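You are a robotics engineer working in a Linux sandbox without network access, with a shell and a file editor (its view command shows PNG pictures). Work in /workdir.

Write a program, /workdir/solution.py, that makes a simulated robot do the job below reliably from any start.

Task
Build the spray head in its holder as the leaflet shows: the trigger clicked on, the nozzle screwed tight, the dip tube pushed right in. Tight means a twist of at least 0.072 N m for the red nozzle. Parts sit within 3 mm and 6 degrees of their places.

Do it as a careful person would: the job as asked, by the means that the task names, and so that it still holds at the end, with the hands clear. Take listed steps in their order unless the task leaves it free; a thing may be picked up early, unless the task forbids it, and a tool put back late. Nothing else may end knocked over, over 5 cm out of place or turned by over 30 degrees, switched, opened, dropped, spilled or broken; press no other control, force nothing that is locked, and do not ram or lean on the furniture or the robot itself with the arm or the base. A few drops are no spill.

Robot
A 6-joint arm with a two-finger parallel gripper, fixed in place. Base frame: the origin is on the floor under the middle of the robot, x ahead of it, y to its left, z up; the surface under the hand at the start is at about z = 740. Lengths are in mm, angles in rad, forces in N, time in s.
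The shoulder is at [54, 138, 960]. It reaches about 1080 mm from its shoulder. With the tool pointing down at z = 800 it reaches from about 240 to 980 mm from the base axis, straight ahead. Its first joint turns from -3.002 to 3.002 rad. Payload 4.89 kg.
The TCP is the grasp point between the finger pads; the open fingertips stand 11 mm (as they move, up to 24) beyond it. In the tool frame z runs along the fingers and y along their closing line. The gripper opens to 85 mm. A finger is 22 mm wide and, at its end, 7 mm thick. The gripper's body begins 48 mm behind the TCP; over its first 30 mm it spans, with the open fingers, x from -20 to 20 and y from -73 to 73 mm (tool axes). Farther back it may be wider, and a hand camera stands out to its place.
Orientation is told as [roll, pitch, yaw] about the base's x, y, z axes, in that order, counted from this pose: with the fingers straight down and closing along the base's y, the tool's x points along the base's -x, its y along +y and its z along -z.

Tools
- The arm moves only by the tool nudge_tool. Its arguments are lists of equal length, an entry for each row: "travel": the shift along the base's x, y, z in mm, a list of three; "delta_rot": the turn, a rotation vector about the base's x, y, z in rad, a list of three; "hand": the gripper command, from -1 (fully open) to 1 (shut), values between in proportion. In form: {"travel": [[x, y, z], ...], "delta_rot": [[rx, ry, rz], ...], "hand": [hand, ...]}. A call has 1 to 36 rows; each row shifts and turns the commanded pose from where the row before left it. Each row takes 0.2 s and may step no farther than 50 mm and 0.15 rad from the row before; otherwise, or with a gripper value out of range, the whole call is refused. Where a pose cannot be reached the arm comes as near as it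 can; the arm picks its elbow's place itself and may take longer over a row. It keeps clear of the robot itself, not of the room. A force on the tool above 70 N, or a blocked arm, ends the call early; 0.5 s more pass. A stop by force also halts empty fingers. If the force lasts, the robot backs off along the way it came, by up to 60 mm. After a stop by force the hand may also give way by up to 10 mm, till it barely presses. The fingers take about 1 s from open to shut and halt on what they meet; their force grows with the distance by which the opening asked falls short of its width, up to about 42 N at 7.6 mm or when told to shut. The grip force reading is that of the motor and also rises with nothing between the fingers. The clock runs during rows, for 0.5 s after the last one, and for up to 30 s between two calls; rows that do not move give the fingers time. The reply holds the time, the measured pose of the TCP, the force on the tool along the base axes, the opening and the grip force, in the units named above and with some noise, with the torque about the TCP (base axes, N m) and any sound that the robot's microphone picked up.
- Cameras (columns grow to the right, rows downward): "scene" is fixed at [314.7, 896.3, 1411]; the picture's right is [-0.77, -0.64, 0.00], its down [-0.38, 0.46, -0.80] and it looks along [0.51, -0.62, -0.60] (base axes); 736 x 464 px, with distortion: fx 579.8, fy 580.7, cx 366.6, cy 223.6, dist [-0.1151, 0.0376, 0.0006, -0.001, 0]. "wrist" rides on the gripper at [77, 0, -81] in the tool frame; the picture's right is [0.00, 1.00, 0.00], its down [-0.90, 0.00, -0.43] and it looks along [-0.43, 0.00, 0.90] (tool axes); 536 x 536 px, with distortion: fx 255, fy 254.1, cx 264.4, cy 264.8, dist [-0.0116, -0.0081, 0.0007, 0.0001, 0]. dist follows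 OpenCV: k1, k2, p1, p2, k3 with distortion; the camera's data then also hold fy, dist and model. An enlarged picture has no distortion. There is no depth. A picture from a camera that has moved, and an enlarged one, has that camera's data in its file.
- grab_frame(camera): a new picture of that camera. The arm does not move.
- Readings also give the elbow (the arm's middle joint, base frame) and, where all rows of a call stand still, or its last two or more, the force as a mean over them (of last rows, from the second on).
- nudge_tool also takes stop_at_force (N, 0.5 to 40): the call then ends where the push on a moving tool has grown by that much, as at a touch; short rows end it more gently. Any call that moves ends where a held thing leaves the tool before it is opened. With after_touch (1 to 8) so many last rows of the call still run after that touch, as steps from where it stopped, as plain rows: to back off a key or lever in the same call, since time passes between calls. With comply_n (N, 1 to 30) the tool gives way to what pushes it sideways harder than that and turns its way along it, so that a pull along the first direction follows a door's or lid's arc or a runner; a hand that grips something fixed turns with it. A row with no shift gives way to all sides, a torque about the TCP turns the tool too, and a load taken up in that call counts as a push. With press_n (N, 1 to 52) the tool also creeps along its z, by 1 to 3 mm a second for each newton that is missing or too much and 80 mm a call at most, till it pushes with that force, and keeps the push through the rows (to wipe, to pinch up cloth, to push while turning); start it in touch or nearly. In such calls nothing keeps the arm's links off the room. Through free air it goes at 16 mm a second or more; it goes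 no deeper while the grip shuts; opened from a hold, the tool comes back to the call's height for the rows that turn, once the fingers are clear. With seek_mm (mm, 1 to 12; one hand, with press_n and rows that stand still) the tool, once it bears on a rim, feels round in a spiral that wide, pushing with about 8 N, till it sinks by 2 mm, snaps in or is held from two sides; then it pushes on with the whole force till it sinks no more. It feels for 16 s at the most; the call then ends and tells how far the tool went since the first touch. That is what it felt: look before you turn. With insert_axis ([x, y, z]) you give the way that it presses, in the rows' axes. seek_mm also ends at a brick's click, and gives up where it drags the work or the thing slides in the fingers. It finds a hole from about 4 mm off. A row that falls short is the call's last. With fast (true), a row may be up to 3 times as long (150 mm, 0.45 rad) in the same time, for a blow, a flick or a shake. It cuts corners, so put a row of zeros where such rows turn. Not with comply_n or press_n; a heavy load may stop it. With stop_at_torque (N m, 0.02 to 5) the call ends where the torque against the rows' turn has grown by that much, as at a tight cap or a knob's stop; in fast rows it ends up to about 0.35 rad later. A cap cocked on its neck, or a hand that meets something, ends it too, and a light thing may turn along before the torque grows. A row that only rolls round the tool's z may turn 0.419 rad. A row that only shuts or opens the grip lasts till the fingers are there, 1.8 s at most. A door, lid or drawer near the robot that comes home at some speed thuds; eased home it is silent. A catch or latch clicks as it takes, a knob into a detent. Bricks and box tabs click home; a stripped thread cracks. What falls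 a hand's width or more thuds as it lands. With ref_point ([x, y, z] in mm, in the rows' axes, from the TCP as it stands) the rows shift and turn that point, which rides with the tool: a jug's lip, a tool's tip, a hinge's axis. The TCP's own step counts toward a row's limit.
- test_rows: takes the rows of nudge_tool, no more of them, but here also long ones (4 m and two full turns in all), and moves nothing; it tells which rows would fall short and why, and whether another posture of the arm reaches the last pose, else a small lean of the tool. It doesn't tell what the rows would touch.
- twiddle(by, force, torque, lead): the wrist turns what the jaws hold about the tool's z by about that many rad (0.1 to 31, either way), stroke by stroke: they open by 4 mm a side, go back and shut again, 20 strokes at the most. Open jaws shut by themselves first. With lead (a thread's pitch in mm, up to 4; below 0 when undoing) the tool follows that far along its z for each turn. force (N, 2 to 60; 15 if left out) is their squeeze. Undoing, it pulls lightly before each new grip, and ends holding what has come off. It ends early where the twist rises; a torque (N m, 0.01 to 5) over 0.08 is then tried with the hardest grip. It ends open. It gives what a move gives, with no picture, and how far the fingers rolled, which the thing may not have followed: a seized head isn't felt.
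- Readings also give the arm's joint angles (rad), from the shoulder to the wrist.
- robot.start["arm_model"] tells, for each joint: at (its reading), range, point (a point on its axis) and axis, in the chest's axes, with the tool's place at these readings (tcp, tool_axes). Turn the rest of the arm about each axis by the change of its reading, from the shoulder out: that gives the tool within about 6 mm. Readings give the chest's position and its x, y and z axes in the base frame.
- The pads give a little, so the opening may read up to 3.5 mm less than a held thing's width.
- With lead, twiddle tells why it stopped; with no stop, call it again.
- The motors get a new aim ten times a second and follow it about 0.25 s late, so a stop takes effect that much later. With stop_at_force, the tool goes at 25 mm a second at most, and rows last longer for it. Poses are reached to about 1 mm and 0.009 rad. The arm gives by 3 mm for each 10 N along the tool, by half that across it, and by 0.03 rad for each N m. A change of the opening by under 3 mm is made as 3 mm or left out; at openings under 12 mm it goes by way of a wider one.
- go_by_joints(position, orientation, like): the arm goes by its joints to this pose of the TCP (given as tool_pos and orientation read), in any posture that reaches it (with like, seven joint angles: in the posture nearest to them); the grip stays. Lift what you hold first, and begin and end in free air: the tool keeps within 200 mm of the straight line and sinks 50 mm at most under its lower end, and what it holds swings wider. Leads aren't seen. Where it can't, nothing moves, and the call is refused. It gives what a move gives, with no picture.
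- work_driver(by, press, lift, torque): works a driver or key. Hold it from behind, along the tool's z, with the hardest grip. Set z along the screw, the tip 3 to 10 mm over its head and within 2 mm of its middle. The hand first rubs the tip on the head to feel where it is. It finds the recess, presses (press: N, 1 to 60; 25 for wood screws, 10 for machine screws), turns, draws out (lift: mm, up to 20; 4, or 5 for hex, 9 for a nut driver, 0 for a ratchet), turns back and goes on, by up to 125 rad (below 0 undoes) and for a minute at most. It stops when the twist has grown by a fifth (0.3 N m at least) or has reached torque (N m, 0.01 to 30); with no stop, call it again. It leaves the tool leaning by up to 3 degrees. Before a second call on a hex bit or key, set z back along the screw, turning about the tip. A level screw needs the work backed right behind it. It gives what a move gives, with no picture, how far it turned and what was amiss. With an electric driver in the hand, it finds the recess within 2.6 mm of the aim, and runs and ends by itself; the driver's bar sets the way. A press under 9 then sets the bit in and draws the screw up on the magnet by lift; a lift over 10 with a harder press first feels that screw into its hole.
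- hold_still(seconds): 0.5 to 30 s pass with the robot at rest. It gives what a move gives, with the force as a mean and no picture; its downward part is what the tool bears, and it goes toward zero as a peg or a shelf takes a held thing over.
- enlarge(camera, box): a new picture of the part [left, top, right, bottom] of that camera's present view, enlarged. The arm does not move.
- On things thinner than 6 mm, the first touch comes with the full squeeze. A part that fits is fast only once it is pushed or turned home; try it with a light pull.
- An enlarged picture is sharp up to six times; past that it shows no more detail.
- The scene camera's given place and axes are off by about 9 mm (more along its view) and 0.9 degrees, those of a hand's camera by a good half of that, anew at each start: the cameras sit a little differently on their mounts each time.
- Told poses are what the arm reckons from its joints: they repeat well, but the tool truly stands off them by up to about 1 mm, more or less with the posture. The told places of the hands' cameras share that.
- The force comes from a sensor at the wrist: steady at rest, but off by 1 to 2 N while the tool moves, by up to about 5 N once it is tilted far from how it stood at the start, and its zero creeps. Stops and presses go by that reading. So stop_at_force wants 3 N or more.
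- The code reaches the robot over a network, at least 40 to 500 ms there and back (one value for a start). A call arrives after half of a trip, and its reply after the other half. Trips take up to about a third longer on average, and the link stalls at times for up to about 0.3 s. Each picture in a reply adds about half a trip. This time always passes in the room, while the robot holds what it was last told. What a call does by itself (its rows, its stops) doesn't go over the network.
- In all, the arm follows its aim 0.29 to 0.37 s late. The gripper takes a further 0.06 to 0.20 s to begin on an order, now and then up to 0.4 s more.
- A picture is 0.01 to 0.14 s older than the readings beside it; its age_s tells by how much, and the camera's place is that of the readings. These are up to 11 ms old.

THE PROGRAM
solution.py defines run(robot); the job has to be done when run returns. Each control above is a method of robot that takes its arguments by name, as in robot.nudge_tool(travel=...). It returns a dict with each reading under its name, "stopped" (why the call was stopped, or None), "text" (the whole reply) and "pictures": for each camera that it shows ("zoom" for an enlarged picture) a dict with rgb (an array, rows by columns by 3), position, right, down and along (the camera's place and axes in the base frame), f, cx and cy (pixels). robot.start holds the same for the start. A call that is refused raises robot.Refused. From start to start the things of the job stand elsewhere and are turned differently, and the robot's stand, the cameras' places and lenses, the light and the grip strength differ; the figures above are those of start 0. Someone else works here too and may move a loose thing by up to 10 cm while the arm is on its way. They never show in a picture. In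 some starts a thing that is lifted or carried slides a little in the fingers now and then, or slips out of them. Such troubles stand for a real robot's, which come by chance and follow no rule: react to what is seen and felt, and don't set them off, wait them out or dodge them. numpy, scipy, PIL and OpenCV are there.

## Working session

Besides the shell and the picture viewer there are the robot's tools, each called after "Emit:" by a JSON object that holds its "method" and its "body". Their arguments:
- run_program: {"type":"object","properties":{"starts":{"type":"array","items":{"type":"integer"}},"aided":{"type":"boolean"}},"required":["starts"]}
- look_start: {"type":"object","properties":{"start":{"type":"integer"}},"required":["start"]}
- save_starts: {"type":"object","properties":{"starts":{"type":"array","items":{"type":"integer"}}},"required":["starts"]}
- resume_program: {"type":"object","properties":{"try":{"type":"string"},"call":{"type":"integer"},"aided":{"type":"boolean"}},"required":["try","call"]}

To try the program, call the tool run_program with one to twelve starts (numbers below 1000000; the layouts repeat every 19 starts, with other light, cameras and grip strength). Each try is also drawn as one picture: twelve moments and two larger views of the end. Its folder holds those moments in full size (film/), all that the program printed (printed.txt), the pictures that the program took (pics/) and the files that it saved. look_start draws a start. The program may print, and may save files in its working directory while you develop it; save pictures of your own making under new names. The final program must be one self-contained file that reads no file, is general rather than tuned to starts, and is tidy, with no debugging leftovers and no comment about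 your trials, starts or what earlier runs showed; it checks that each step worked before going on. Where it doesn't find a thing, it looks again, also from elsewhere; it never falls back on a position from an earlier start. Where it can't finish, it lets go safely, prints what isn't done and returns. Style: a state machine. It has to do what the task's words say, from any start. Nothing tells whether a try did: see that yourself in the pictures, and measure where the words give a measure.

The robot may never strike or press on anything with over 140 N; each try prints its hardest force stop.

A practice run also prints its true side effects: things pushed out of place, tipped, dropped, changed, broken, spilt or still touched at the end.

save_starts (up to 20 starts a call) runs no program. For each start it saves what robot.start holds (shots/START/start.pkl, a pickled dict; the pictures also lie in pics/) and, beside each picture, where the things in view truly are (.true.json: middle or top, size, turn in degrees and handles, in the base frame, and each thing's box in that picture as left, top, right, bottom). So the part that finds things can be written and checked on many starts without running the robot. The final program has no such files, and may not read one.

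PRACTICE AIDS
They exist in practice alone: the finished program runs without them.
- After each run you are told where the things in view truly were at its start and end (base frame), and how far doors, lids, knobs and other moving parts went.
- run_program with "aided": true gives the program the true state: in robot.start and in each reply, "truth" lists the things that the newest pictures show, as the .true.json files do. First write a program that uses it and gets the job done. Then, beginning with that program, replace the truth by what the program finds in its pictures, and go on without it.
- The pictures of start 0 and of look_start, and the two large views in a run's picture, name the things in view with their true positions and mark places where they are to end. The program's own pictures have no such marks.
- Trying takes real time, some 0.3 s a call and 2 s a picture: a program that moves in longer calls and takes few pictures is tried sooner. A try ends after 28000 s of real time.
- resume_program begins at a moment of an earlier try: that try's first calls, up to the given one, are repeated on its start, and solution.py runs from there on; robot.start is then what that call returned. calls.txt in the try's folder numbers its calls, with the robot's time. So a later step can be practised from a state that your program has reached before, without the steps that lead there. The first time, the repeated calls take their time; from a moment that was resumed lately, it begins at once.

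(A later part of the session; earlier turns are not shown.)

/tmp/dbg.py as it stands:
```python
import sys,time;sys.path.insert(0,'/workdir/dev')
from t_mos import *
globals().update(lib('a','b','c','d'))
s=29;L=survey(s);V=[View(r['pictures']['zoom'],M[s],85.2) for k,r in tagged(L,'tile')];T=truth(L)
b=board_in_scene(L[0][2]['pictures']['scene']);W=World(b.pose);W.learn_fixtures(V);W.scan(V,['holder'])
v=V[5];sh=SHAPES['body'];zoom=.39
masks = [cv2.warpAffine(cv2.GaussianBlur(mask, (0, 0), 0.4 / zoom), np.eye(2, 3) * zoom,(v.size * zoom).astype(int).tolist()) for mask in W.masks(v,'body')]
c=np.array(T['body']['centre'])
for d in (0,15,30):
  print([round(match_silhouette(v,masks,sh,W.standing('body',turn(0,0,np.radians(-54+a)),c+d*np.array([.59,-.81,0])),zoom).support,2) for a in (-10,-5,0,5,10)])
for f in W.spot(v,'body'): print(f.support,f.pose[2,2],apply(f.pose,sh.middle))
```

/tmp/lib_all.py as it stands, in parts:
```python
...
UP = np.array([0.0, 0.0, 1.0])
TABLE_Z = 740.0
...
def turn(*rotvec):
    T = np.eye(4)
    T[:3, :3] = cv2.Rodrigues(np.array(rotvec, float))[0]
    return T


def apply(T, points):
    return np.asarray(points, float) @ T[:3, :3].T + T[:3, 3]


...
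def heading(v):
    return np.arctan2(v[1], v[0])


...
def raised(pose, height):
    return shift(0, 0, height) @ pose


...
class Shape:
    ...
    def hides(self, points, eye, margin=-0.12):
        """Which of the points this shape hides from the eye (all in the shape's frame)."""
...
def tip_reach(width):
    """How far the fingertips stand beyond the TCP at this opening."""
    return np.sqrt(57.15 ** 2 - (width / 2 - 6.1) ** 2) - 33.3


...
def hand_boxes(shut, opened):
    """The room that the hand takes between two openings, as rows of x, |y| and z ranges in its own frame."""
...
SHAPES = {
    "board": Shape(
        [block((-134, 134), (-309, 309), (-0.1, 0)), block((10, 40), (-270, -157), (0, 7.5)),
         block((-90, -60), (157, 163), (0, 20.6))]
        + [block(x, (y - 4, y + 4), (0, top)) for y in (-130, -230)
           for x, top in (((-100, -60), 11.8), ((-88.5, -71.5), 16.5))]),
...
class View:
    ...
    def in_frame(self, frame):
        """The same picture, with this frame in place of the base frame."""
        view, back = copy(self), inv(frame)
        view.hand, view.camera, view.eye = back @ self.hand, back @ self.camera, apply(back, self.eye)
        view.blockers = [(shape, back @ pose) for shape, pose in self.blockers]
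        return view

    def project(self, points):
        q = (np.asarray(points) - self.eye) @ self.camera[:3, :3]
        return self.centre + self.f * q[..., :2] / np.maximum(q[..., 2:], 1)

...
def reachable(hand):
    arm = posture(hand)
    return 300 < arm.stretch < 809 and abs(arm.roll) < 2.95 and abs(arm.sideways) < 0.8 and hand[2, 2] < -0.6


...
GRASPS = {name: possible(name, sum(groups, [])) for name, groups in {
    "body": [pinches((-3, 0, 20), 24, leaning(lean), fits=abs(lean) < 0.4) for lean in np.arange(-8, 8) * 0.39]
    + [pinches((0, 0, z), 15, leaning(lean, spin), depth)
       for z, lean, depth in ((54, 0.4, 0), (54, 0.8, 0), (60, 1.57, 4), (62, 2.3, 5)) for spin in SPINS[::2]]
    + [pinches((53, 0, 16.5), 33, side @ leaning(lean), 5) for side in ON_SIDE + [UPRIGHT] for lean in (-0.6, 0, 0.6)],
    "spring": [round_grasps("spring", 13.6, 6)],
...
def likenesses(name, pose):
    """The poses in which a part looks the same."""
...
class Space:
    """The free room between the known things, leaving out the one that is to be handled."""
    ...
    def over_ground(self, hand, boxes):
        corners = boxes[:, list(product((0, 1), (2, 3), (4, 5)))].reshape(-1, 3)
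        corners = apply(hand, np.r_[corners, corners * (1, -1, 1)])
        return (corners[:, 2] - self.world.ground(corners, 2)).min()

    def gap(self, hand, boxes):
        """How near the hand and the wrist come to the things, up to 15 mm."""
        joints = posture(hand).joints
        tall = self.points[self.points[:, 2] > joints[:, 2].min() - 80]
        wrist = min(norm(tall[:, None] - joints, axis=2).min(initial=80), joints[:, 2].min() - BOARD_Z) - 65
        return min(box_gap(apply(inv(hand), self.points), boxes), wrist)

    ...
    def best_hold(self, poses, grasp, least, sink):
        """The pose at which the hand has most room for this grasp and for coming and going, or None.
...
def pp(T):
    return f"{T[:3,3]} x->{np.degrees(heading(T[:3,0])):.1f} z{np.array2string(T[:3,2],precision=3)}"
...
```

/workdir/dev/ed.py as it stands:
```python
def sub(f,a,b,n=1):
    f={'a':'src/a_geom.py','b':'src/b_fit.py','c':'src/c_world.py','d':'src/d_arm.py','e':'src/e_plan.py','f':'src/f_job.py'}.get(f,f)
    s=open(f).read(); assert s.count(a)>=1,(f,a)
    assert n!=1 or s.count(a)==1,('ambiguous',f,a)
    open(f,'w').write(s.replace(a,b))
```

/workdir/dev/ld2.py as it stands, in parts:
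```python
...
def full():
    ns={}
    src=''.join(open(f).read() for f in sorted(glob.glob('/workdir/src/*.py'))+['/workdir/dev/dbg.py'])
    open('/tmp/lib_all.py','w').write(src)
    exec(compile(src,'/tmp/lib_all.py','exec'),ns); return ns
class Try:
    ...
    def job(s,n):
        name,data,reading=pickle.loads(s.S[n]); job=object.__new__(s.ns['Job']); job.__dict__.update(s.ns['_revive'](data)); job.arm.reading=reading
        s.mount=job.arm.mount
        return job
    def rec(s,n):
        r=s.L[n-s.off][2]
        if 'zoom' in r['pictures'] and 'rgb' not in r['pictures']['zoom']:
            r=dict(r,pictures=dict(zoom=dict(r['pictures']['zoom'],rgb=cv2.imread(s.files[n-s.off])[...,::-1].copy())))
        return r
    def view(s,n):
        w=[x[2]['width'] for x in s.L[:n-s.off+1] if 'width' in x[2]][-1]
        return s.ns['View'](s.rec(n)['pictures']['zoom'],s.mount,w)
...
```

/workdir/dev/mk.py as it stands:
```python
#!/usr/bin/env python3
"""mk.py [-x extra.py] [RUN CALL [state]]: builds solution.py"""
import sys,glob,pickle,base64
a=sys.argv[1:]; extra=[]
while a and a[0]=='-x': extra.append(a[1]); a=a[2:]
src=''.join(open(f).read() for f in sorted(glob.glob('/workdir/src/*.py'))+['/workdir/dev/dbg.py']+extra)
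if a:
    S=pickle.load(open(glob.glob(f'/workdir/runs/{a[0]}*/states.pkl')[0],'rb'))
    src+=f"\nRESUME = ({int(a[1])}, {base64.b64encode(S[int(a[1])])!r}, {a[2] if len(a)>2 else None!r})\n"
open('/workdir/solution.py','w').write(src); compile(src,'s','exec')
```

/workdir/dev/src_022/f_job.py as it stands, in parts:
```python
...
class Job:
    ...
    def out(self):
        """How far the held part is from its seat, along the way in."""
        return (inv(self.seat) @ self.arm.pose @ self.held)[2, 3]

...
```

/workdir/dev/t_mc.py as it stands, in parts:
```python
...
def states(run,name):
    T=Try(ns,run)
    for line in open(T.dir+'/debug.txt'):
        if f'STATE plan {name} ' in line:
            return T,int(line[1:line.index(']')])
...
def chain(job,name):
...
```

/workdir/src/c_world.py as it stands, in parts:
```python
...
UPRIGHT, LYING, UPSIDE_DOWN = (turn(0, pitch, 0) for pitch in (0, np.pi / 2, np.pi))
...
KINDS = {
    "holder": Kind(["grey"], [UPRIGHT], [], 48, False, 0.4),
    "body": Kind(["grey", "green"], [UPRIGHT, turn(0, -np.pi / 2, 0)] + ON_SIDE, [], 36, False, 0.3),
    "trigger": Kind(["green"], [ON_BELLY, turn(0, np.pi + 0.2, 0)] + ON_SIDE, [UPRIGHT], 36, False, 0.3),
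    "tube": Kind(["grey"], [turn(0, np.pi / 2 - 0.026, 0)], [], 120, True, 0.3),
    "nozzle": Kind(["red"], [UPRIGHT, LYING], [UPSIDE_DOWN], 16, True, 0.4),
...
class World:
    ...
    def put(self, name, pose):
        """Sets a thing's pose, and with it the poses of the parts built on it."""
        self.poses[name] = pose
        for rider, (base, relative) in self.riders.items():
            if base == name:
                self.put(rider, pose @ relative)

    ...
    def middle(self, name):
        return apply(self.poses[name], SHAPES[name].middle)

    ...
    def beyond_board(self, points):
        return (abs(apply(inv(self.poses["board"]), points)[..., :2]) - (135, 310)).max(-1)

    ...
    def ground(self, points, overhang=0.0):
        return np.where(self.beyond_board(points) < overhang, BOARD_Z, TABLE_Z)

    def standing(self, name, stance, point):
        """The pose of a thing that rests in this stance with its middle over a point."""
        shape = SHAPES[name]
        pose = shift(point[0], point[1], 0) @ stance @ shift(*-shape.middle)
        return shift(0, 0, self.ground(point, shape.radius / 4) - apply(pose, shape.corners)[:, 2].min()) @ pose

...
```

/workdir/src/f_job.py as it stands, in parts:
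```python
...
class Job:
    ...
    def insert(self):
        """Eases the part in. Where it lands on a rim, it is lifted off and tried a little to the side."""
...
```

```bash
cd /workdir; cat > /tmp/t1.py <<'EOF'
import sys,pickle; sys.path.insert(0,'/workdir/dev')
from ld2 import *
ns=full(); globals().update({k:v for k,v in ns.items() if not k.startswith('__')})
t=Try(ns,'038_start131'); job=t.job(523); w=job.world
print('board',pp(w.poses['board']), 'beyond', w.beyond_board(apply(w.poses['tube'],[(0,0,0),(0,0,50),(0,0,150)])))
sp=Space(w,'tube'); poses=likenesses('tube',w.poses['tube'])
for k,g in enumerate(GRASPS['tube']):
    hand=poses[0]@g.hand
    print(k,g.fits,reachable(hand),[round(sp.over_ground(hand,hand_boxes(g.width,max(g.width+s,13))),1) for s in (9,5.5)],round(sp.gap(hand,hand_boxes(g.width,13)),1), (lambda h:h and round(h.merit,1))(sp.best_hold(poses,g,2,0.3)))
EOF
python3 /tmp/t1.py; for d in runs/*; do s=${d##*start}; if [ $((s % 19)) = 17 ]; then echo $d; grep -h "STATE.*tube\|plan \(True\|False\)" $d/debug.txt 2>/dev/null | tail -12 | cut -c1-150 | grep -A1 "STATE plan tube"; fi; done
```

```text
board [721.23 370.09 748.7 ] x->0.0 z[-0.  0.  1.] beyond [16.59 17.21 18.44]
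0 True True [np.float64(-3.5), np.float64(-3.6)] 15.0 None
1 True True [np.float64(-3.5), np.float64(-3.6)] 15.0 None
2 True True [np.float64(-3.3), np.float64(-3.4)] 15.0 None
3 True True [np.float64(-3.3), np.float64(-3.4)] 15.0 None
4 True True [np.float64(-3.1), np.float64(-3.1)] 15.0 None
5 True True [np.float64(-3.1), np.float64(-3.1)] 15.0 None
6 True True [np.float64(-3.7), np.float64(-3.7)] 15.0 None
7 True True [np.float64(-3.7), np.float64(-3.7)] 15.0 None
8 False True [np.float64(-4.3), np.float64(-4.3)] 15.0 None
9 False True [np.float64(-4.3), np.float64(-4.3)] 15.0 None
10 False True [np.float64(-3.9), np.float64(-4.0)] 15.0 None
11 False True [np.float64(-3.9), np.float64(-4.0)] 15.0 None
12 False True [np.float64(-2.7), np.float64(-2.8)] 15.0 None
13 False True [np.float64(-2.7), np.float64(-2.8)] 15.0 None
14 False True [np.float64(-2.2), np.float64(-2.2)] 15.0 None
15 False True [np.float64(-2.2), np.float64(-2.2)] 15.0 None
16 False True [np.float64(-1.7), np.float64(-1.7)] 15.0 None
17 False True [np.float64(-1.7), np.float64(-1.7)] 15.0 None
18 False True [np.float64(-4.8), np.float64(-4.8)] 15.0 None
19 False True [np.float64(-4.8), np.float64(-4.8)] 15.0 None
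20 False True [np.float64(-4.0), np.float64(-4.0)] 15.0 None
21 False True [np.float64(-4.0), np.float64(-4.0)] 15.0 None
22 False True [np.float64(-3.4), np.float64(-3.4)] 15.0 None
23 False True [np.float64(-3.4), np.float64(-3.4)] 15.0 None
24 False True [np.float64(-2.8), np.float64(-2.8)] 15.0 None
25 False True [np.float64(-2.8), np.float64(-2.8)] 15.0 None
26 False True [np.float64(-2.2), np.float64(-2.2)] 15.0 None
27 False True [np.float64(-2.2), np.float64(-2.2)] 15.0 None
28 False True [np.float64(-5.7), np.float64(-1.7)] 15.0 None
29 False True [np.float64(-5.7), np.float64(-1.7)] 15.0 None
30 False True [np.float64(-6.9), np.float64(-2.1)] 15.0 None
31 False True [np.float64(-6.9), np.float64(-2.1)] 15.0 None
32 False True [np.float64(-7.9), np.float64(-2.9)] 15.0 None
33 False True [np.float64(-7.9), np.float64(-2.9)] 15.0 None
runs/007_start36
runs/023_start55
[460] STATE plan tube t=886 cpu=193
[460] STATE recover tube t=886 cpu=193
--
[468] STATE plan tube t=902 cpu=200
[468] STATE recover tube t=902 cpu=201
--
[476] STATE plan tube t=918 cpu=209
[476] STATE recover tube t=918 cpu=209
--
[484] STATE plan tube t=934 cpu=215
[484] STATE give_up tube t=934 cpu=215
runs/024_start55
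[390] STATE plan tube t=751 cpu=153
[390] plan True 1 6.372 15 [630.2  407.69 774.61] x->-90.0 z[ 0.   -0.02 -1.  ] 6.359 [-20.77   0.    49.  ] x->78.0 z[ 1. -0. -0.]
runs/027_start74
[532] STATE plan tube t=1095 cpu=201
[532] plan True 1 6.334 15 [646.85 378.11 774.47] x->-89.7 z[ 0.    -0.024 -1.   ] 6.359 [-20.77   0.    49.  ] x->120.5 z[ 1. -0.  0.]
runs/030_start93
[307] STATE plan tube t=772 cpu=185
[307] STATE shove tube t=772 cpu=187
--
[321] STATE plan tube t=822 cpu=205
[321] plan True 1 6.275 15 [553.14 222.2  765.66] x->-95.2 z[-0.002 -0.026 -1.   ] 6.357 [-20.77   0.    49.  ] x->150.4 z[ 1. -0.  0.]
runs/031_start207
runs/035_start112
[373] STATE plan tube t=771 cpu=134
[373] STATE shove tube t=771 cpu=135
--
[386] STATE plan tube t=814 cpu=152
[386] plan True 1 6.263 15 [550.83 222.6  765.29] x->-93.0 z[-0.001 -0.023 -1.   ] 6.359 [-20.77   0.    49.  ] x->103.8 z[ 1. -0.  0.]
runs/037_start131
runs/038_start131
[670] STATE plan tube t=1290 cpu=93
[670] STATE recover tube t=1290 cpu=93
--
[690] STATE plan tube t=1329 cpu=104
[690] STATE recover tube t=1329 cpu=104
--
[710] STATE plan tube t=1363 cpu=115
[710] STATE give_up tube t=1363 cpu=115
```

```bash
cd /workdir; for d in runs/024_start55 runs/027_start74 runs/030_start93 runs/035_start112; do echo == $d; sed -n '/STATE find tube/,/STATE lay_tube/p' $d/debug.txt | grep -v "in hand\|line up\|examine" | cut -c1-200 | head -40; done; cat runs/031_start207/printed.txt; cat dev/t_mc.py
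```

```text
== runs/024_start55
[347] STATE find tube t=652 cpu=114
[354] study tube [] 0.863 [567.98 270.53 744.31] x->-168.0 z[-0.009 -1.     0.015] middle [567.32 194.54 745.47] TRUE [568.0, 195.0, 745.0] yaw -91.0 tilt 16
[354] STATE plan tube t=660 cpu=125
[354] STATE shove tube t=660 cpu=126
[354] shove [588.02 125.86 773.52] x->-15.0 z[-0.  0. -1.] [560.98 133.11 773.52] x->-15.0 z[-0.  0. -1.]
[359] STATE find tube t=687 cpu=127
[362]   scan tube ['0.87+0.86@[561. 197.]', '0.86+0.86@[561. 197.]', '0.84+0.90@[560. 195.]', '0.84+0.91@[561. 196.]', '0.75+0.56@[565. 195.]'] TRUE [561.0, 197.0, 745.0] yaw -106.0 tilt 68
[367] study tube [] 0.884 [581.17 270.58 744.06] x->172.4 z[-0.265 -0.964  0.02 ] middle [561.07 197.3  745.58] TRUE [561.0, 197.0, 745.0] yaw -106.0 tilt 68
[367] STATE plan tube t=704 cpu=141
[367] plan False 9 6.355 15 [561.18 197.7  766.34] x->-105.3 z[-0.005 -0.019 -1.   ] 12.693 [630.   381.13 774.48] x->-90.0 z[-0.    -0.026 -1.   ]
[367] STATE pick tube t=704 cpu=141
[370] confirm tube False 0.85 [-0.18  0.04  0.  ] -0.002
[374] gripped 5.9 of 6 short 0.0 standoff 15 [ 0.7 -0.8 -0.1] [0.1, 0.08, 0.0]
[375] STATE put_down tube t=728 cpu=142
[378]   stopped: stopped in row 10: the force on the tool changed by as much as was asked; the commanded pose now lies on the row's line, as far along as the tool got
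[380] put down [ 0.84 -0.12  1.3 ]
[382] STATE find tube t=741 cpu=142
[390] study tube [] 0.871 [630.18 456.26 752.87] x->178.3 z[ 0.   -1.    0.02] middle [630.21 380.28 754.39] TRUE [631.0, 380.0, 754.0] yaw -90.0 tilt 68
[390] STATE plan tube t=751 cpu=153
[390] plan True 1 6.372 15 [630.2  407.69 774.61] x->-90.0 z[ 0.   -0.02 -1.  ] 6.359 [-20.77   0.    49.  ] x->78.0 z[ 1. -0. -0.]
[390] STATE pick tube t=751 cpu=153
[393] confirm tube False 0.93 [ 0.3 -0.8  0. ] -0.002
[397] gripped 5.9 of 6 short 0.0 standoff 15 [ 0.5 -0.2  0.4] [0.01, 0.06, 0.01]
[398] STATE carry tube t=775 cpu=154
[405] confirm holder False 0.88 [-0.09  0.54 -0.  ] -0.004
[406] STATE lay_tube tube t=787 cpu=156
== runs/027_start74
[448] STATE find tube t=889 cpu=134
[455] study tube [] 0.925 [569.19 270.15 743.67] x->-174.5 z[-0.01  -1.     0.017] middle [568.43 194.16 744.97] TRUE [568.0, 195.0, 745.0] yaw -91.0 tilt 16
[455] STATE plan tube t=899 cpu=144
[455] STATE shove tube t=899 cpu=145
[455] shove [581.81 131.18 773.52] x->90.0 z[-0. -0. -1.] [551.91 131.18 773.52] x->90.0 z[-0. -0. -1.]
[461] STATE find tube t=925 cpu=145
[464]   scan tube ['0.81+0.97@[547. 195.]', '0.76+0.76@[546. 193.]', '0.75+0.97@[547. 195.]', '0.73+0.76@[546. 193.]', '0.64+0.97@[547. 195.]'] TRUE [546.0, 195.0, 745.0] yaw -94.0 tilt 23
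[469] study tube [] 0.91 [551.98 270.94 743.76] x->3.4 z[-0.067 -0.997  0.021] middle [546.85 195.13 745.4 ] TRUE [546.0, 195.0, 745.0] yaw -94.0 tilt 23
[469] STATE plan tube t=941 cpu=159
[469] plan True 1 6.276 15 [548.7  222.51 765.58] x->-93.9 z[-0.001 -0.021 -1.   ] 6.359 [-20.77   0.    49.  ] x->120.5 z[ 1. -0.  0.]
[469] STATE pick tube t=941 cpu=159
[472] confirm tube False 0.94 [-0.29 -1.33 -0.  ] -0.001
[474] confirm tube False 0.95 [ 0.18  0.24 -0.  ] 0.0
[478] gripped 6.0 of 6 short 0.0 standoff 15 [ 0.3  1.  -0.4] [-0.14, 0.03, 0.04]
[479] STATE carry tube t=968 cpu=160
[485] HOOK dropped tube 0.89 [715.5 306.5 926.7] 0.0 TRUE [715.0, 288.0, 760.0] yaw -90.0 tilt 23
[485] setback: the part has left the fingers
[485] STATE recover tube t=980 cpu=161
[486] STATE find tube t=981 cpu=161
[489]   scan tube ['0.85+0.96@[716. 286.]', '0.83+0.96@[716. 286.]', '0.78+0.97@[716. 286.]', '0.78+0.80@[716. 288.]', '0.77+0.77@[716. 288.]'] TRUE [715.0, 288.0, 760.0] yaw -90.0 tilt 23
[494] study tube [] 0.889 [715.99 363.4  760.91] x->177.9 z[-0.001 -1.    -0.005] middle [715.91 287.4  760.52] TRUE [715.0, 288.0, 760.0] yaw -90.0 tilt 23
[494] STATE plan tube t=994 cpu=175
[494] STATE shove tube t=994 cpu=175
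[494] shove [736.62 236.4  773.72] x->30.0 z[-0. -0. -1.] [710.73 221.45 773.72] x->30.0 z[-0. -0. -1.]
[499] STATE find tube t=1023 cpu=175
[502]   scan tube ['0.86+0.89@[720. 283.]', '0.82+0.93@[719. 283.]', '0.81+0.93@[721. 286.]', '0.77+0.92@[721. 286.]', '0.67+0.94@[721. 287.]'] TRUE [718.0, 284.0, 762.0] yaw -114.0 tilt 43
[507] study tube [] 0.913 [749.25 353.27 768.95] x->-39.3 z[-0.408 -0.909 -0.089] middle [718.23 284.21 762.19] TRUE [718.0, 284.0, 762.0] yaw -114.0 tilt 43
[507] STATE plan tube t=1039 cpu=188
[507] plan False 9 5.286 15 [738.29 328.87 787.41] x->-114.2 z[ 0.036  0.081 -0.996] 11.92 [645.88 401.27 773.15] x->-90.0 z[-0.    -0.026 -1.   ]
[507] STATE pick tube t=1039 cpu=190
[510] confirm tube False 0.94 [-0.49 -1.15 -0.  ] -0.0
[512] confirm tube False 0.95 [ 0.15  0.14 -0.  ] -0.0
[516] gripped 6.0 of 6 short 0.0 standoff 15 [-1.   1.7 -0.1] [-0.08, 0.27, -0.05]
[517] STATE put_down tube t=1068 cpu=190
[520]   stopped: stopped in row 10: the force on the tool changed by as much as was asked; the commanded pose now lies on the row's line, as far along as the tool got
[522] put down [0.23 0.09 1.72]
[524] STATE find tube t=1083 cpu=190
[532] study tube [] 0.919 [646.57 426.6  752.54] x->-3.9 z[ 0.006 -1.     0.024] middle [647.   350.62 754.35] TRUE [646.0, 351.0, 754.0] yaw -90.0 tilt 45
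[532] STATE plan tube t=1095 cpu=201
[532] plan True 1 6.334 15 [646.85 378.11 774.47] x->-89.7 z[ 0.    -0.024 -1.   ] 6.359 [-20.77   0.    49.  ] x->120.5 z[ 1. -0.  0.]
== runs/030_start93
[300] STATE find tube t=758 cpu=169
[307] study tube [] 0.929 [569.02 269.52 743.65] x->-5.9 z[-0.01  -1.     0.016] middle [568.27 193.54 744.89] TRUE [568.0, 195.0, 745.0] yaw -91.0 tilt 16
[307] STATE plan tube t=772 cpu=185
[307] STATE shove tube t=772 cpu=187
[307] shove [581.64 130.55 773.52] x->90.0 z[-0. -0. -1.] [551.74 130.55 773.52] x->90.0 z[-0. -0. -1.]
[313] STATE find tube t=807 cpu=187
[321] study tube [] 0.874 [557.51 270.45 743.64] x->-173.5 z[-0.09  -0.996  0.026] middle [550.66 194.79 745.6 ] TRUE [550.0, 196.0, 745.0] yaw -95.0 tilt 45
[321] STATE plan tube t=822 cpu=205
[321] plan True 1 6.275 15 [553.14 222.2  765.66] x->-95.2 z[-0.002 -0.026 -1.   ] 6.357 [-20.77   0.    49.  ] x->150.4 z[ 1. -0.  0.]
[321] STATE pick tube t=822 cpu=205
[324] confirm tube False 0.94 [-0.39 -0.77  0.  ] -0.0
[328] gripped 6.1 of 6 short 0.0 standoff 15 [0.  0.  0.1] [0.0, 0.0, 0.0]
[329] STATE carry tube t=855 cpu=205
[336] confirm holder False 0.88 [-0.33  0.32 -0.  ] -0.007
[340] confirm holder False 0.91 [ 0.35 -0.08 -0.  ] -0.002
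[341] STATE lay_tube tube t=875 cpu=210
== runs/035_start112
[366] STATE find tube t=760 cpu=124
[373] study tube [] 0.931 [570.81 271.13 743.08] x->32.7 z[-0.011 -1.     0.026] middle [569.98 195.16 745.03] TRUE [568.0, 195.0, 745.0] yaw -91.0 tilt 16
[373] STATE plan tube t=771 cpu=134
[373] STATE shove tube t=771 cpu=135
[373] shove [585.29 132.18 773.52] x->90.0 z[-0. -0. -1.] [555.39 132.18 773.52] x->90.0 z[-0. -0. -1.]
[378] STATE find tube t=796 cpu=136
[381]   scan tube ['0.85+0.98@[549. 195.]', '0.80+0.83@[549. 193.]', '0.76+0.99@[549. 194.]', '0.76+0.83@[549. 193.]', '0.73+0.98@[549. 195.]'] TRUE [547.0, 195.0, 745.0] yaw -93.0 tilt 23
[386] study tube [] 0.921 [553.33 271.04 743.38] x->17.7 z[-0.051 -0.998  0.023] middle [549.42 195.16 745.15] TRUE [547.0, 195.0, 745.0] yaw -93.0 tilt 23
[386] STATE plan tube t=814 cpu=152
[386] plan True 1 6.263 15 [550.83 222.6  765.29] x->-93.0 z[-0.001 -0.023 -1.   ] 6.359 [-20.77   0.    49.  ] x->103.8 z[ 1. -0.  0.]
[386] STATE pick tube t=814 cpu=153
[389] confirm tube False 0.95 [-0.71 -0.38 -0.  ] -0.001
[393] gripped 6.1 of 6 short 0.0 standoff 15 [ 0.6 -0.6  1.7] [0.09, 0.11, 0.01]
[395] STATE carry tube t=842 cpu=153
[402] confirm holder False 0.93 [0.05 0.33 0.  ] -0.003
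[403] STATE lay_tube tube t=854 cpu=155
setback: the nozzle has moved
done: the spray head is built
"""Random resting poses of a dropped part: does the planner find a way?"""
import sys,time,pickle,glob; sys.path.insert(0,'/workdir/dev')
from ld2 import *
ns=full(); ns['dbg']=lambda *a:None
globals().update(ns)
def states(run,name):
    T=Try(ns,run)
    for line in open(T.dir+'/debug.txt'):
        if f'STATE plan {name} ' in line:
            return T,int(line[1:line.index(']')])
def cases(name,n,seed=0,spread=60):
    rng=np.random.default_rng(seed); out=[]
    runs=[os.path.basename(d) for d in sorted(glob.glob('/workdir/runs/035_*'))]
    jobs=[]
    for r in runs:
        s=states(r,name)
        if s: jobs.append((r,s))
    while len(out)<n:
        r,(T,c)=jobs[len(out)%len(jobs)]
        job=T.job(c); w=job.world
        a,b=w.middle(name),apply(job.seat,SHAPES[name].middle)
        p=a+(b-a)*rng.uniform(0,1)+rng.normal(0,spread/2,3)
        st=KINDS[name].stances+KINDS[name].postures
        st=st[rng.integers(len(st))] if not KINDS[name].is_round or rng.random()<0.3 or name=='tube' else LYING
        pose=w.standing(name,turn(0,0,rng.uniform(0,6.3))@st,p)
        sp=Space(w,name); skin=apply(pose,SHAPES[name].skin)
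        if w.beyond_board(skin).max()>0: continue
        if cKDTree(sp.points).query(skin)[0].min()<1.8: continue
        if any(SHAPES[o].hides(apply(inv(w.poses[o]),skin[::9]),apply(inv(w.poses[o]),p+UP*3000)).any() for o in ('holder','leaflet') if o in w.poses): continue
        w.put(name,pose); job.detours=1; out.append((r,job))
    return out
def pushed(job,name,a,b):
    """crude outcome of a shove"""
    w=job.world; sp=Space(w,name); tree=cKDTree(sp.points); boxes=hand_boxes(0,0); pose=w.poses[name]; sh=SHAPES[name]
    way=unit((b-a)[:3,3])
    for h in between(a,b,1.0):
        skin=apply(pose,sh.skin)
        q=apply(inv(h),skin); q[:,1]=abs(q[:,1])
        d=norm(np.maximum(boxes[:,::2]-q[:,None],q[:,None]-boxes[:,1::2]).clip(0),axis=2).min(1)
        if d.min()>0: continue
        c=skin[d==0].mean(0); m=apply(pose,sh.middle); r=(c-m)*(1,1,0); k2=(sh.radius**2)/3
        n=way
        t=np.cross(r,n)[2]; v=1/(1+t*t/k2); om=v*t/k2
        new=shift(*(m+v*n))@turn(0,0,om)@shift(*-m)@pose
        if tree.query(apply(new,sh.skin))[0].min()<0.9: break
        pose=new
    return pose
def chain(job,name):
    out=[]
    for _ in range(9):
        t0=time.time()
        try: nxt=job.plan()
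        except Setback as e: out.append(f'FAIL {e} {time.time()-t0:.1f}s'); break
        if nxt==job.shove:
            a,b=job.stroke; job.detours+=1; job.world.snags.append(a)
            m=job.world.middle(name); job.world.put(name,pushed(job,name,a,b))
            out.append(f"shove {(b-a)[:2,3].round()} z{a[2,3]-tip_reach(0):.1f} moved {norm(job.world.middle(name)-m):.0f} {time.time()-t0:.1f}s"); continue
        k=[g is job.hold.grasp for g in GRASPS[name]].index(True)
        h=job.hold.pose@job.hold.grasp.hand
        out.append(f"{'SEAT' if job.for_seat else 'down'} g{k} m{job.hold.merit:.1f}/{job.place.merit:.1f} lean{np.arccos(min(1,-h[2,2])):.2f} {time.time()-t0:.1f}s")
        break
    return ' > '.join(out)
if __name__=='__main__':
    name,n=sys.argv[1],int(sys.argv[2]); only=[int(a) for a in sys.argv[3:]]
    res=[]
    for i,(r,job) in enumerate(cases(name,n)):
        if only and i not in only: continue
        m=job.world.middle(name).round(); c=chain(job,name); res.append(c)
        if 'FAIL' in c or 'shove' in c or only: print(i,r,m,c,flush=True)
    print(name,len(res),'fail',sum('FAIL' in c for c in res),'shove',sum('shove' in c for c in res),'seat',sum(c.startswith('SEAT') for c in res))
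```

```bash
cd /workdir; cat > /tmp/t2.py <<'EOF'
import sys,pickle; sys.path.insert(0,'/workdir/dev')
from ld2 import *
ns=full(); globals().update({k:v for k,v in ns.items() if not k.startswith('__')})
t=Try(ns,'037_start131'); job=t.job(17)
v=t.view(4); w=t.rec(4).get('width') or t.rec(3)['width']; print(w)
v=v.in_frame(v.hand); v.blockers=[]
tip=tip_reach(w)
im=cv2.resize(np.uint8(255*(v.rgb/255.)**0.55),None,fx=2.5,fy=2.5,interpolation=cv2.INTER_CUBIC)
for x,c in ((8,(255,255,0)),):
  for dy in range(6,17,2):
    for dz in range(0,26,2):
        for s in (1,-1):
            u,q=(v.project(np.array([x,s*(w/2+dy),tip-dz]))+.5)*2.5-.5
            cv2.circle(im,(int(u),int(q)),2,(255,0,0) if (dy,dz) in ((10,4),(14,10),(6,0)) else c,-1)
cv2.imwrite('/tmp/f.png',im[...,::-1])
EOF
python3 /tmp/t2.py
```

```text
30.4
```

View /tmp/f.png

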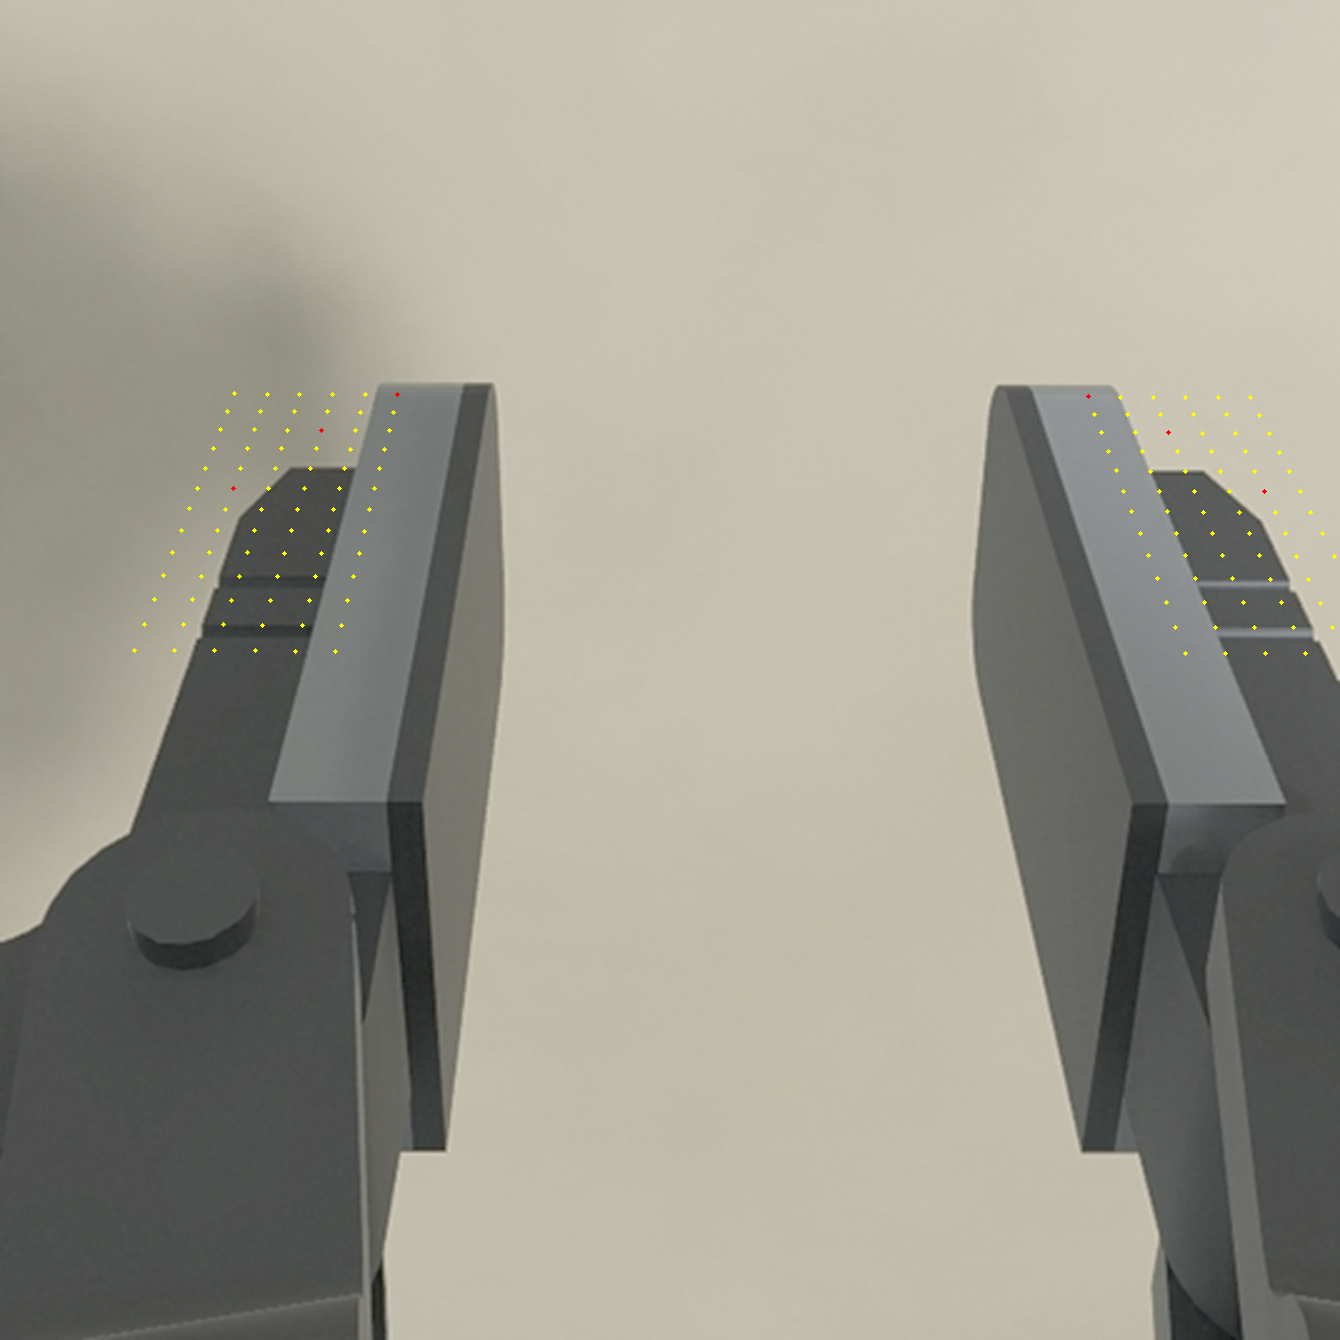

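```bash
cd /workdir; cat > /tmp/t3.py <<'EOF'
import sys,pickle; sys.path.insert(0,'/workdir/dev')
from ld2 import *
ns=full(); globals().update({k:v for k,v in ns.items() if not k.startswith('__')})
t=Try(ns,'037_start131'); job=t.job(17)
V=[]
for n in (2,4):
    v=t.view(n); w=t.rec(n-1)['width']; v=v.in_frame(v.hand); v.blockers=[]; V.append((v,w))
res=[]
for x in np.arange(4,11.1,1):
    # the silhouette of the back, laid into the plane x, in the finger's own frame
    rows=[]
    for v,w in V:
        dy,dz=np.meshgrid(np.arange(4,18,0.05),np.arange(0,18,0.05))
        P=np.dstack([0*dy+x,w/2+dy,tip_reach(w)-dz]); ims=[]
        for s in (1,-1):
            g=cv2.remap(cv2.cvtColor(v.rgb,cv2.COLOR_RGB2GRAY),v.project(P*(1,s,1)).astype(np.float32),None,cv2.INTER_CUBIC).astype(float)
            col=g[:,int((9.7-4)/0.05)]; k=np.argmin(np.gradient(cv2.GaussianBlur(col,(0,0),2).ravel())[40:260])+40
            row=g[int(16.5/0.05)]; j=np.argmax(np.gradient(cv2.GaussianBlur(row,(0,0),2).ravel())[120:])+120
            ims.append((k*0.05,4+j*0.05))
        rows.append(np.mean(ims,0).round(2))
    print(x,rows)
EOF
python3 /tmp/t3.py
```

```text
4.0 [array([ 6.88, 14.23]), array([ 2.1, 14.9])]
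5.0 [array([ 9.75, 13.  ]), array([ 3.48, 14.42])]
6.0 [array([ 6.12, 12.05]), array([ 4.93, 13.98])]
7.0 [array([ 6.6 , 11.98]), array([ 6.4 , 13.52])]
8.0 [array([ 7.83, 12.7 ]), array([ 7.88, 13.08])]
9.0 [array([ 9.18, 12.03]), array([ 9.35, 12.6 ])]
10.0 [array([11.02, 11.22]), array([10.82, 12.12])]
11.0 [array([12.35, 10.45]), array([12.48, 11.5 ])]
```

```bash
cd /workdir; cat > /tmp/e3.py <<'EOF'
import sys; sys.path.insert(0,'dev')
from ed import sub
sub('a','''        (-8, 8, inner, outer + 10, back - 37, tip - 4),         # their backs
        (-8, 8, inner, outer + 14, back - 37, tip - 11),
''','''        (-8, 8, inner, outer + 11.5, back - 37, tip - 6.5),     # their backs
        (-8, 8, inner, outer + 14, back - 37, tip - 11),
''')
sub('c','''    def in_workplace(self, point):
        """Whether a point is over the board or the table round it, which ends soon on the robot's side."""
        return self.beyond_board(point) < 160 and apply(inv(self.poses["board"]), point)[0] > -190
''','''    def from_table_edge(self, point):
        """How far a point is from the edge of the table, which runs close by the board on the robot's side."""
        return apply(inv(self.poses["board"]), point)[0] + 180

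    def in_workplace(self, point):
        return self.beyond_board(point) < 160 and self.from_table_edge(point) > -10
''')
sub('e','''        self.points = points[points[:, 2] > world.ground(points) + 0.5]
''','''        self.points = np.r_[points[points[:, 2] > world.ground(points) + 0.5], apply(world.poses["board"], BOARD_RIM)]
''')
sub('e','''REACH = 960 ''','''BOARD_RIM = np.array([(x, y, -2.5) for x in range(-134, 135, 2) for y in range(-309, 310, 3)
                      if abs(x) == 134 or abs(y) == 309])
REACH = 960 ''')
sub('e','''room = np.clip(apply(inv(self.world.poses["board"]), middle[:3, 3])[0] + 70, 0, 90)''','''room = np.clip(self.world.from_table_edge(middle[:3, 3]) - 110, 0, 90)''')
sub('e','''                    world.beyond_board(goal) * np.sign(world.beyond_board(target))]
''','''                    world.beyond_board(goal) * np.sign(world.beyond_board(target)), world.from_table_edge(goal) / 2]
''')
sub('e','''            room = 4 / (1''','''            room = len(gaps) / (1''')
sub('e','''                        if z < skin[off < 11, 2].max() - 0.3 and min(clear) > min(clear[0], 3) - 0.5]''','''                        if z < skin[off < 11, 2].max() - 0.3 and min(clear) > min(clear[0], 3) - 0.5
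                        and world.from_table_edge(goal) > min(world.from_table_edge(target), 15)]''')
sub('e','''(143, 12.9, 0, 4), ''','''(143, 12.9, 0, 3), ''')
EOF
python3 /tmp/e3.py; python3 /tmp/t1.py
cat > dev/t_mce.py <<'EOF'
"""Parts lying on the table close to the board's edge"""
from t_mc import *
def edge_cases(name,n,seed=0):
    rng=np.random.default_rng(seed); out=[]
    runs=[os.path.basename(d) for d in sorted(glob.glob('/workdir/runs/035_*'))]
    jobs=[(r,s) for r in runs for s in [states(r,name)] if s]
    while len(out)<n:
        r,(T,c)=jobs[len(out)%len(jobs)]
        job=T.job(c); w=job.world; side=rng.integers(3); d=rng.uniform(0,36)
        p=apply(w.poses['board'],[(-134-d,rng.uniform(-300,300),0),(134+d,rng.uniform(-300,0),0),(rng.uniform(-134,134),-309-d,0)][side])
        st=KINDS[name].stances
        st=st[rng.integers(len(st))] if not KINDS[name].is_round or rng.random()<0.3 or name=='tube' else LYING
        yaw=rng.uniform(0,6.3) if name!='tube' else heading(w.poses['board'][:3,0])+(side!=2)*np.pi/2+rng.integers(2)*np.pi+rng.normal(0,0.1)
        pose=w.standing(name,turn(0,0,yaw)@st,p); skin=apply(pose,SHAPES[name].skin)
        pose=raised(pose,TABLE_Z-skin[:,2].min()); skin=apply(pose,SHAPES[name].skin)
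        sp=Space(w,name)
        if w.beyond_board(skin).min()<0 or min(w.from_table_edge(s) for s in skin[::20])<0: continue
        if cKDTree(sp.points).query(skin)[0].min()<1: continue
        if SHAPES['leaflet'].hides(apply(inv(w.poses['leaflet']),skin[::9]),apply(inv(w.poses['leaflet']),p+UP*3000)).any(): continue
        w.put(name,pose); job.detours=1; out.append((r,job,side,w.beyond_board(skin).min()))
    return out
if __name__=='__main__':
    name,n=sys.argv[1],int(sys.argv[2]); only=[int(a) for a in sys.argv[3:]]
    res=[]
    for i,(r,job,side,d) in enumerate(edge_cases(name,n)):
        if only and i not in only: continue
        m=job.world.middle(name).round(); c=chain(job,name); res.append(c)
        if 'FAIL' in c or 'shove' in c or only: print(i,r,'side',side,f'gap {d:.0f}',m,c,flush=True)
    print(name,len(res),'fail',sum('FAIL' in c for c in res),'shove',sum('shove' in c for c in res),'seat',sum(c.startswith('SEAT') for c in res))
EOF
cd dev; (timeout 500 python3 t_mce.py tube 40 > /tmp/o_tube.txt 2>&1 &  timeout 500 python3 t_mce.py spring 40 > /tmp/o_spring.txt 2>&1; wait); cut -c1-260 /tmp/o_tube.txt /tmp/o_spring.txt
```

```text
board [721.23 370.09 748.7 ] x->0.0 z[-0.  0.  1.] beyond [16.59 17.21 18.44]
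0 True True [np.float64(-1.0), np.float64(-1.1)] 1.5 None
1 True True [np.float64(-1.0), np.float64(-1.1)] 1.5 None
2 True True [np.float64(-0.8), np.float64(-0.9)] 1.7 None
3 True True [np.float64(-0.8), np.float64(-0.9)] 1.7 None
4 True True [np.float64(-0.6), np.float64(-0.6)] 1.9 None
5 True True [np.float64(-0.6), np.float64(-0.6)] 1.9 None
6 True True [np.float64(-1.2), np.float64(-1.2)] 1.3 None
7 True True [np.float64(-1.2), np.float64(-1.2)] 1.3 None
8 False True [np.float64(-1.8), np.float64(-1.8)] 0.7 None
9 False True [np.float64(-1.8), np.float64(-1.8)] 0.7 None
10 False True [np.float64(-1.4), np.float64(-1.5)] 1.1 None
11 False True [np.float64(-1.4), np.float64(-1.5)] 1.1 None
12 False True [np.float64(-0.2), np.float64(-0.3)] 2.3 1.4
13 False True [np.float64(-0.2), np.float64(-0.3)] 2.3 1.5
14 False True [np.float64(0.3), np.float64(0.3)] 2.9 2.0
15 False True [np.float64(0.3), np.float64(0.3)] 2.9 2.1
16 False True [np.float64(0.8), np.float64(0.8)] 3.4 2.5
17 False True [np.float64(0.8), np.float64(0.8)] 3.4 2.5
18 False True [np.float64(-2.3), np.float64(-2.3)] 0.2 None
19 False True [np.float64(-2.3), np.float64(-2.3)] 0.2 None
20 False True [np.float64(-1.8), np.float64(-1.8)] 0.9 None
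21 False True [np.float64(-1.8), np.float64(-1.8)] 0.9 None
22 False True [np.float64(-1.1), np.float64(-1.1)] 1.4 None
23 False True [np.float64(-1.1), np.float64(-1.1)] 1.4 None
24 False True [np.float64(-0.5), np.float64(-0.6)] 2.3 None
25 False True [np.float64(-0.5), np.float64(-0.6)] 2.3 None
26 False True [np.float64(0.1), np.float64(0.0)] 2.9 0.9
27 False True [np.float64(0.1), np.float64(0.0)] 2.9 0.8
28 False True [np.float64(-4.7), np.float64(1.8)] 4.5 2.5
29 False True [np.float64(-4.7), np.float64(1.8)] 4.5 2.5
30 False True [np.float64(-6.9), np.float64(0.2)] 3.4 1.2
31 False True [np.float64(-6.9), np.float64(0.2)] 3.4 0.9
32 False True [np.float64(-7.9), np.float64(-1.1)] 2.0 None
33 False True [np.float64(-7.9), np.float64(-1.1)] 2.0 None
10 035_start121 side 1 gap 11 [923. 417. 745.] shove [ -8. -14.] z743.9 moved 6 0.8s > shove [  0. -30.] z751.7 moved 25 3.2s > shove [-4. 16.] z743.2 moved 6 1.4s > shove [  0. -30.] z751.7 moved 25 4.8s > shove [  0. -30.] z751.7 moved 25 3.4s > shove [  0. 
13 035_start112 side 1 gap 16 [885. 247. 745.] shove [ 0. 30.] z741.5 moved 23 2.4s > down g26 m2.7/9.9 lean0.42 2.0s
21 035_start120 side 1 gap 15 [778. 275. 745.] shove [  8. -29.] z746.4 moved 15 1.3s > shove [-8. 14.] z743.2 moved 8 2.3s > shove [  8. -29.] z745.7 moved 11 1.5s > shove [-4. 16.] z741.5 moved 10 2.1s > shove [  8. -29.] z746.4 moved 12 1.3s > shove [-4. 16
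25 035_start112 side 1 gap 1 [869. 188. 745.] shove [  8. -29.] z745.7 moved 1 2.6s > shove [  8. -29.] z745.7 moved 0 1.2s > shove [  8. -29.] z745.7 moved 0 1.1s > shove [  8. -29.] z746.4 moved 0 1.1s > shove [  8. -29.] z746.4 moved 1 1.4s > shove [  8. -2
28 035_start115 side 0 gap 14 [468. 104. 745.] shove [ -8. -29.] z744.0 moved 15 1.0s > SEAT g7 m6.1/3.6 lean0.03 0.2s
30 035_start117 side 1 gap 5 [717. 267. 745.] shove [ 8. 14.] z750.0 moved 7 7.3s > shove [ 0. 30.] z743.9 moved 14 3.7s > shove [ 0. 30.] z743.9 moved 0 4.8s > shove [ 0. 30.] z745.7 moved 0 6.9s > shove [ -8. -29.] z748.7 moved 14 8.2s > shove [ 0. 30.] z741
32 035_start119 side 0 gap 6 [418. 298. 745.] shove [ -8. -29.] z743.9 moved 9 0.4s > down g19 m4.8/11.8 lean0.03 2.6s
38 035_start113 side 2 gap 6 [584.  -2. 745.] shove [-21. -21.] z746.4 moved 4 1.5s > down g19 m5.8/10.4 lean0.03 1.8s
tube 40 fail 4 shove 8 seat 17
0 035_start111 side 2 gap 0 [690. -66. 746.] shove [  0. -30.] z750.0 moved 22 1.1s > down g7 m4.4/10.6 lean0.79 3.6s
4 035_start115 side 2 gap 2 [738. -50. 746.] shove [  0. -30.] z750.0 moved 23 1.0s > down g7 m4.4/9.9 lean0.79 3.9s
6 035_start117 side 1 gap 2 [717. 156. 746.] shove [ 15. -26.] z750.0 moved 23 0.9s > down g5 m1.8/8.9 lean0.79 1.9s
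16 035_start115 side 0 gap 1 [477. 218. 746.] shove [-15. -26.] z748.7 moved 25 1.6s > down g8 m3.7/10.8 lean0.79 3.6s
18 035_start117 side 1 gap 20 [734. 270. 746.] shove [-8. 29.] z743.9 moved 22 0.7s > down g9 m6.9/10.1 lean0.00 7.7s
24 035_start111 side 1 gap 2 [763. 151. 746.] shove [29.  8.] z750.0 moved 23 1.3s > down g8 m3.8/10.2 lean0.79 1.6s
26 035_start113 side 1 gap 16 [782. 139. 746.] shove [-8. 29.] z749.4 moved 16 2.9s > shove [-4. 16.] z743.9 moved 9 0.6s > shove [ -4. -16.] z743.9 moved 13 0.6s > down g6 m-0.1/9.8 lean0.79 2.3s
30 035_start117 side 1 gap 27 [740. 310. 746.] shove [-8. 29.] z743.9 moved 24 0.4s > down g20 m6.9/9.9 lean0.00 7.5s
spring 40 fail 0 shove 8 seat 6
```

```bash
cd /workdir; python3 dev/mk.py 035_start112 366
```

```text
(no output)
```

Emit:
{"method": "resume_program", "body": {"try": "035_start112", "call": 366, "aided": true}}

```text
start 112: the program ran to its end; ended at 862 s after 57 calls; force stops 0; side effects: none; picture: runs/039_start112/film.png
truly, at the start (base frame, mm): spray head holder middle [740.0, 370.0, 772.0], turned -90.0 degrees; pump body middle [810.0, 650.0, 785.0], turned 76.0 degrees; steel spring middle [867.0, 322.0, 747.0], turned 105.0 degrees; blue piston middle [701.0, 168.0, 761.0], turned -13.0 degrees; orange swirl pin middle [645.0, 224.0, 759.0], turned 41.0 degrees; white dip tube middle [568.0, 195.0, 745.0], turned -91.0 degrees; green trigger middle [682.0, 533.0, 757.0], turned 65.0 degrees; red nozzle middle [841.0, 126.0, 760.0], turned -147.0 degrees; blue work board middle [720.0, 370.0, 755.0], turned -90.0 degrees
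truly, at the end (base frame, mm): spray head holder middle [740.0, 370.0, 772.0], turned -90.0 degrees; pump body middle [741.0, 423.0, 809.0], turned -90.0 degrees; blue piston middle [741.0, 424.0, 819.0], turned 58.0 degrees; white dip tube middle [740.0, 322.0, 789.0], turned -90.0 degrees; green trigger middle [741.0, 415.0, 834.0], turned -90.0 degrees; red nozzle middle [741.0, 448.0, 844.0], turned -157.0 degrees; blue work board middle [720.0, 370.0, 755.0], turned -90.0 degrees; leaflet middle [1010.0, 340.0, 873.0], turned -96.0 degrees
done: the spray head is built
```

```bash
cd /workdir; cut -c1-200 runs/039*/debug.txt | grep -v "line up\|examine"
```

```text
[366] STATE find tube t=760 cpu=2
[373] study tube [] 0.906 [570.6  270.95 744.12] x->-174.7 z[-0.011 -1.     0.018] middle [569.77 194.96 745.47] TRUE [568.0, 195.0, 745.0] yaw -91.0 tilt 16
[373] STATE plan tube t=769 cpu=11
[373] plan True 5 1.694 13 [569.91 208.33 766.  ] x->-90.6 z[-0.    -0.018 -1.   ] 6.35 [-20.77   0.    63.  ] x->103.8 z[ 1. -0.  0.]
[373] STATE pick tube t=769 cpu=11
[376] confirm tube False 0.95 [-0.41 -0.45  0.  ] -0.002
[380] gripped 6.1 of 6 short 0.0 standoff 15 [ 0.6 -1.5  0.3] [0.2, 0.09, 0.0]
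[381] STATE carry tube t=792 cpu=11
[383] in hand tube 0.78 [-1.21  0.04 -0.  ] [ 0.01 -0.   -0.  ]
[383] in hand tube 0.75 [-0.96  0.14  3.44] [ 0.   -0.01 -0.  ]
[387] in hand tube 0.79 [-0.01  0.01 -0.  ] [ 0. -0. -0.]
[387] in hand tube 0.75 [ 0.34  0.02 -0.41] [ 0.01  0.02 -0.  ]
[388] confirm holder False 0.91 [-0.04  0.48  0.  ] -0.004
[389] STATE lay_tube tube t=804 cpu=13
[393] lay 0 1.8 [ 0.1 -0.5 -0.4]
[396]   stopped: stopped in row 9: the force on the tool changed by as much as was asked; the commanded pose now lies on the row's line, as far along as the tool got
[398] lay 0.8 2.5 [-2.1  0.3  1.5]
[401] lay -0.8 0.0 [ 1.2 -0.5  0.1]
[401] STATE insert tube t=825 cpu=13
[403] insert 0 0 0 out 2.679 [ 0.5 -0.8  1.1]
[403] STATE push_tube tube t=830 cpu=13
[404] press [ 0.   0.5 -0.1] 0.701 [ 0.  -1.5  2.2] [0.05, 0.1, 0.0] 5.7
[405] press [-0.7  2.  -0.2] 0.898 [ 1.4 -1.7  0.4] [0.19, 0.21, -0.01] 5.7
[406] press [-0.4  2.1 -0.3] 2.8 [ 0.5 -3.6  2.1] [0.15, 0.19, 0.02] 5.7
[407] press [-0.3  2.2 -0.3] 2.8 [ 0.5 -3.6  2.3] [0.17, 0.18, 0.02] 5.7
[408] press [-0.6  2.5  0. ] 5.5 [ 0.7 -6.3  1.8] [0.09, 0.16, 0.02] 5.7
[409] press [-0.4  2.8  0.1] 8.4 [ 0.3 -9.2  2.8] [0.08, 0.15, 0.02] 5.7
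[410] STATE release tube t=839 cpu=13
[412] STATE inspect tube t=843 cpu=13
[419] base 0.86 [ 1.11 -0.31  0.  ] 0.005
[419] AFTER tube 0.912 0.756 [-1.07 -1.1 ] [-0.01] 0.011 True TRUE [740.0, 322.0, 789.0] yaw -90.0 tilt 23 TRUE [741.0, 423.0, 809.0] yaw -90.0 tilt 0
[419] STATE find  t=853 cpu=16
[419] STATE finish  t=853 cpu=16
[423] FINAL body 0.8 0.7 TRUE [741.0, 423.0, 809.0] yaw -90.0 tilt 0
[423] FINAL trigger 0.853 0.642 TRUE [741.0, 415.0, 834.0] yaw -90.0 tilt 0
[423] FINAL nozzle 0.912 0.734 TRUE [741.0, 448.0, 844.0] yaw -157.0 tilt 0
[423] FINAL TRUE [740.0, 370.0, 772.0] yaw -90.0 tilt 0 TRUE [740.0, 322.0, 789.0] yaw -90.0 tilt 23
```

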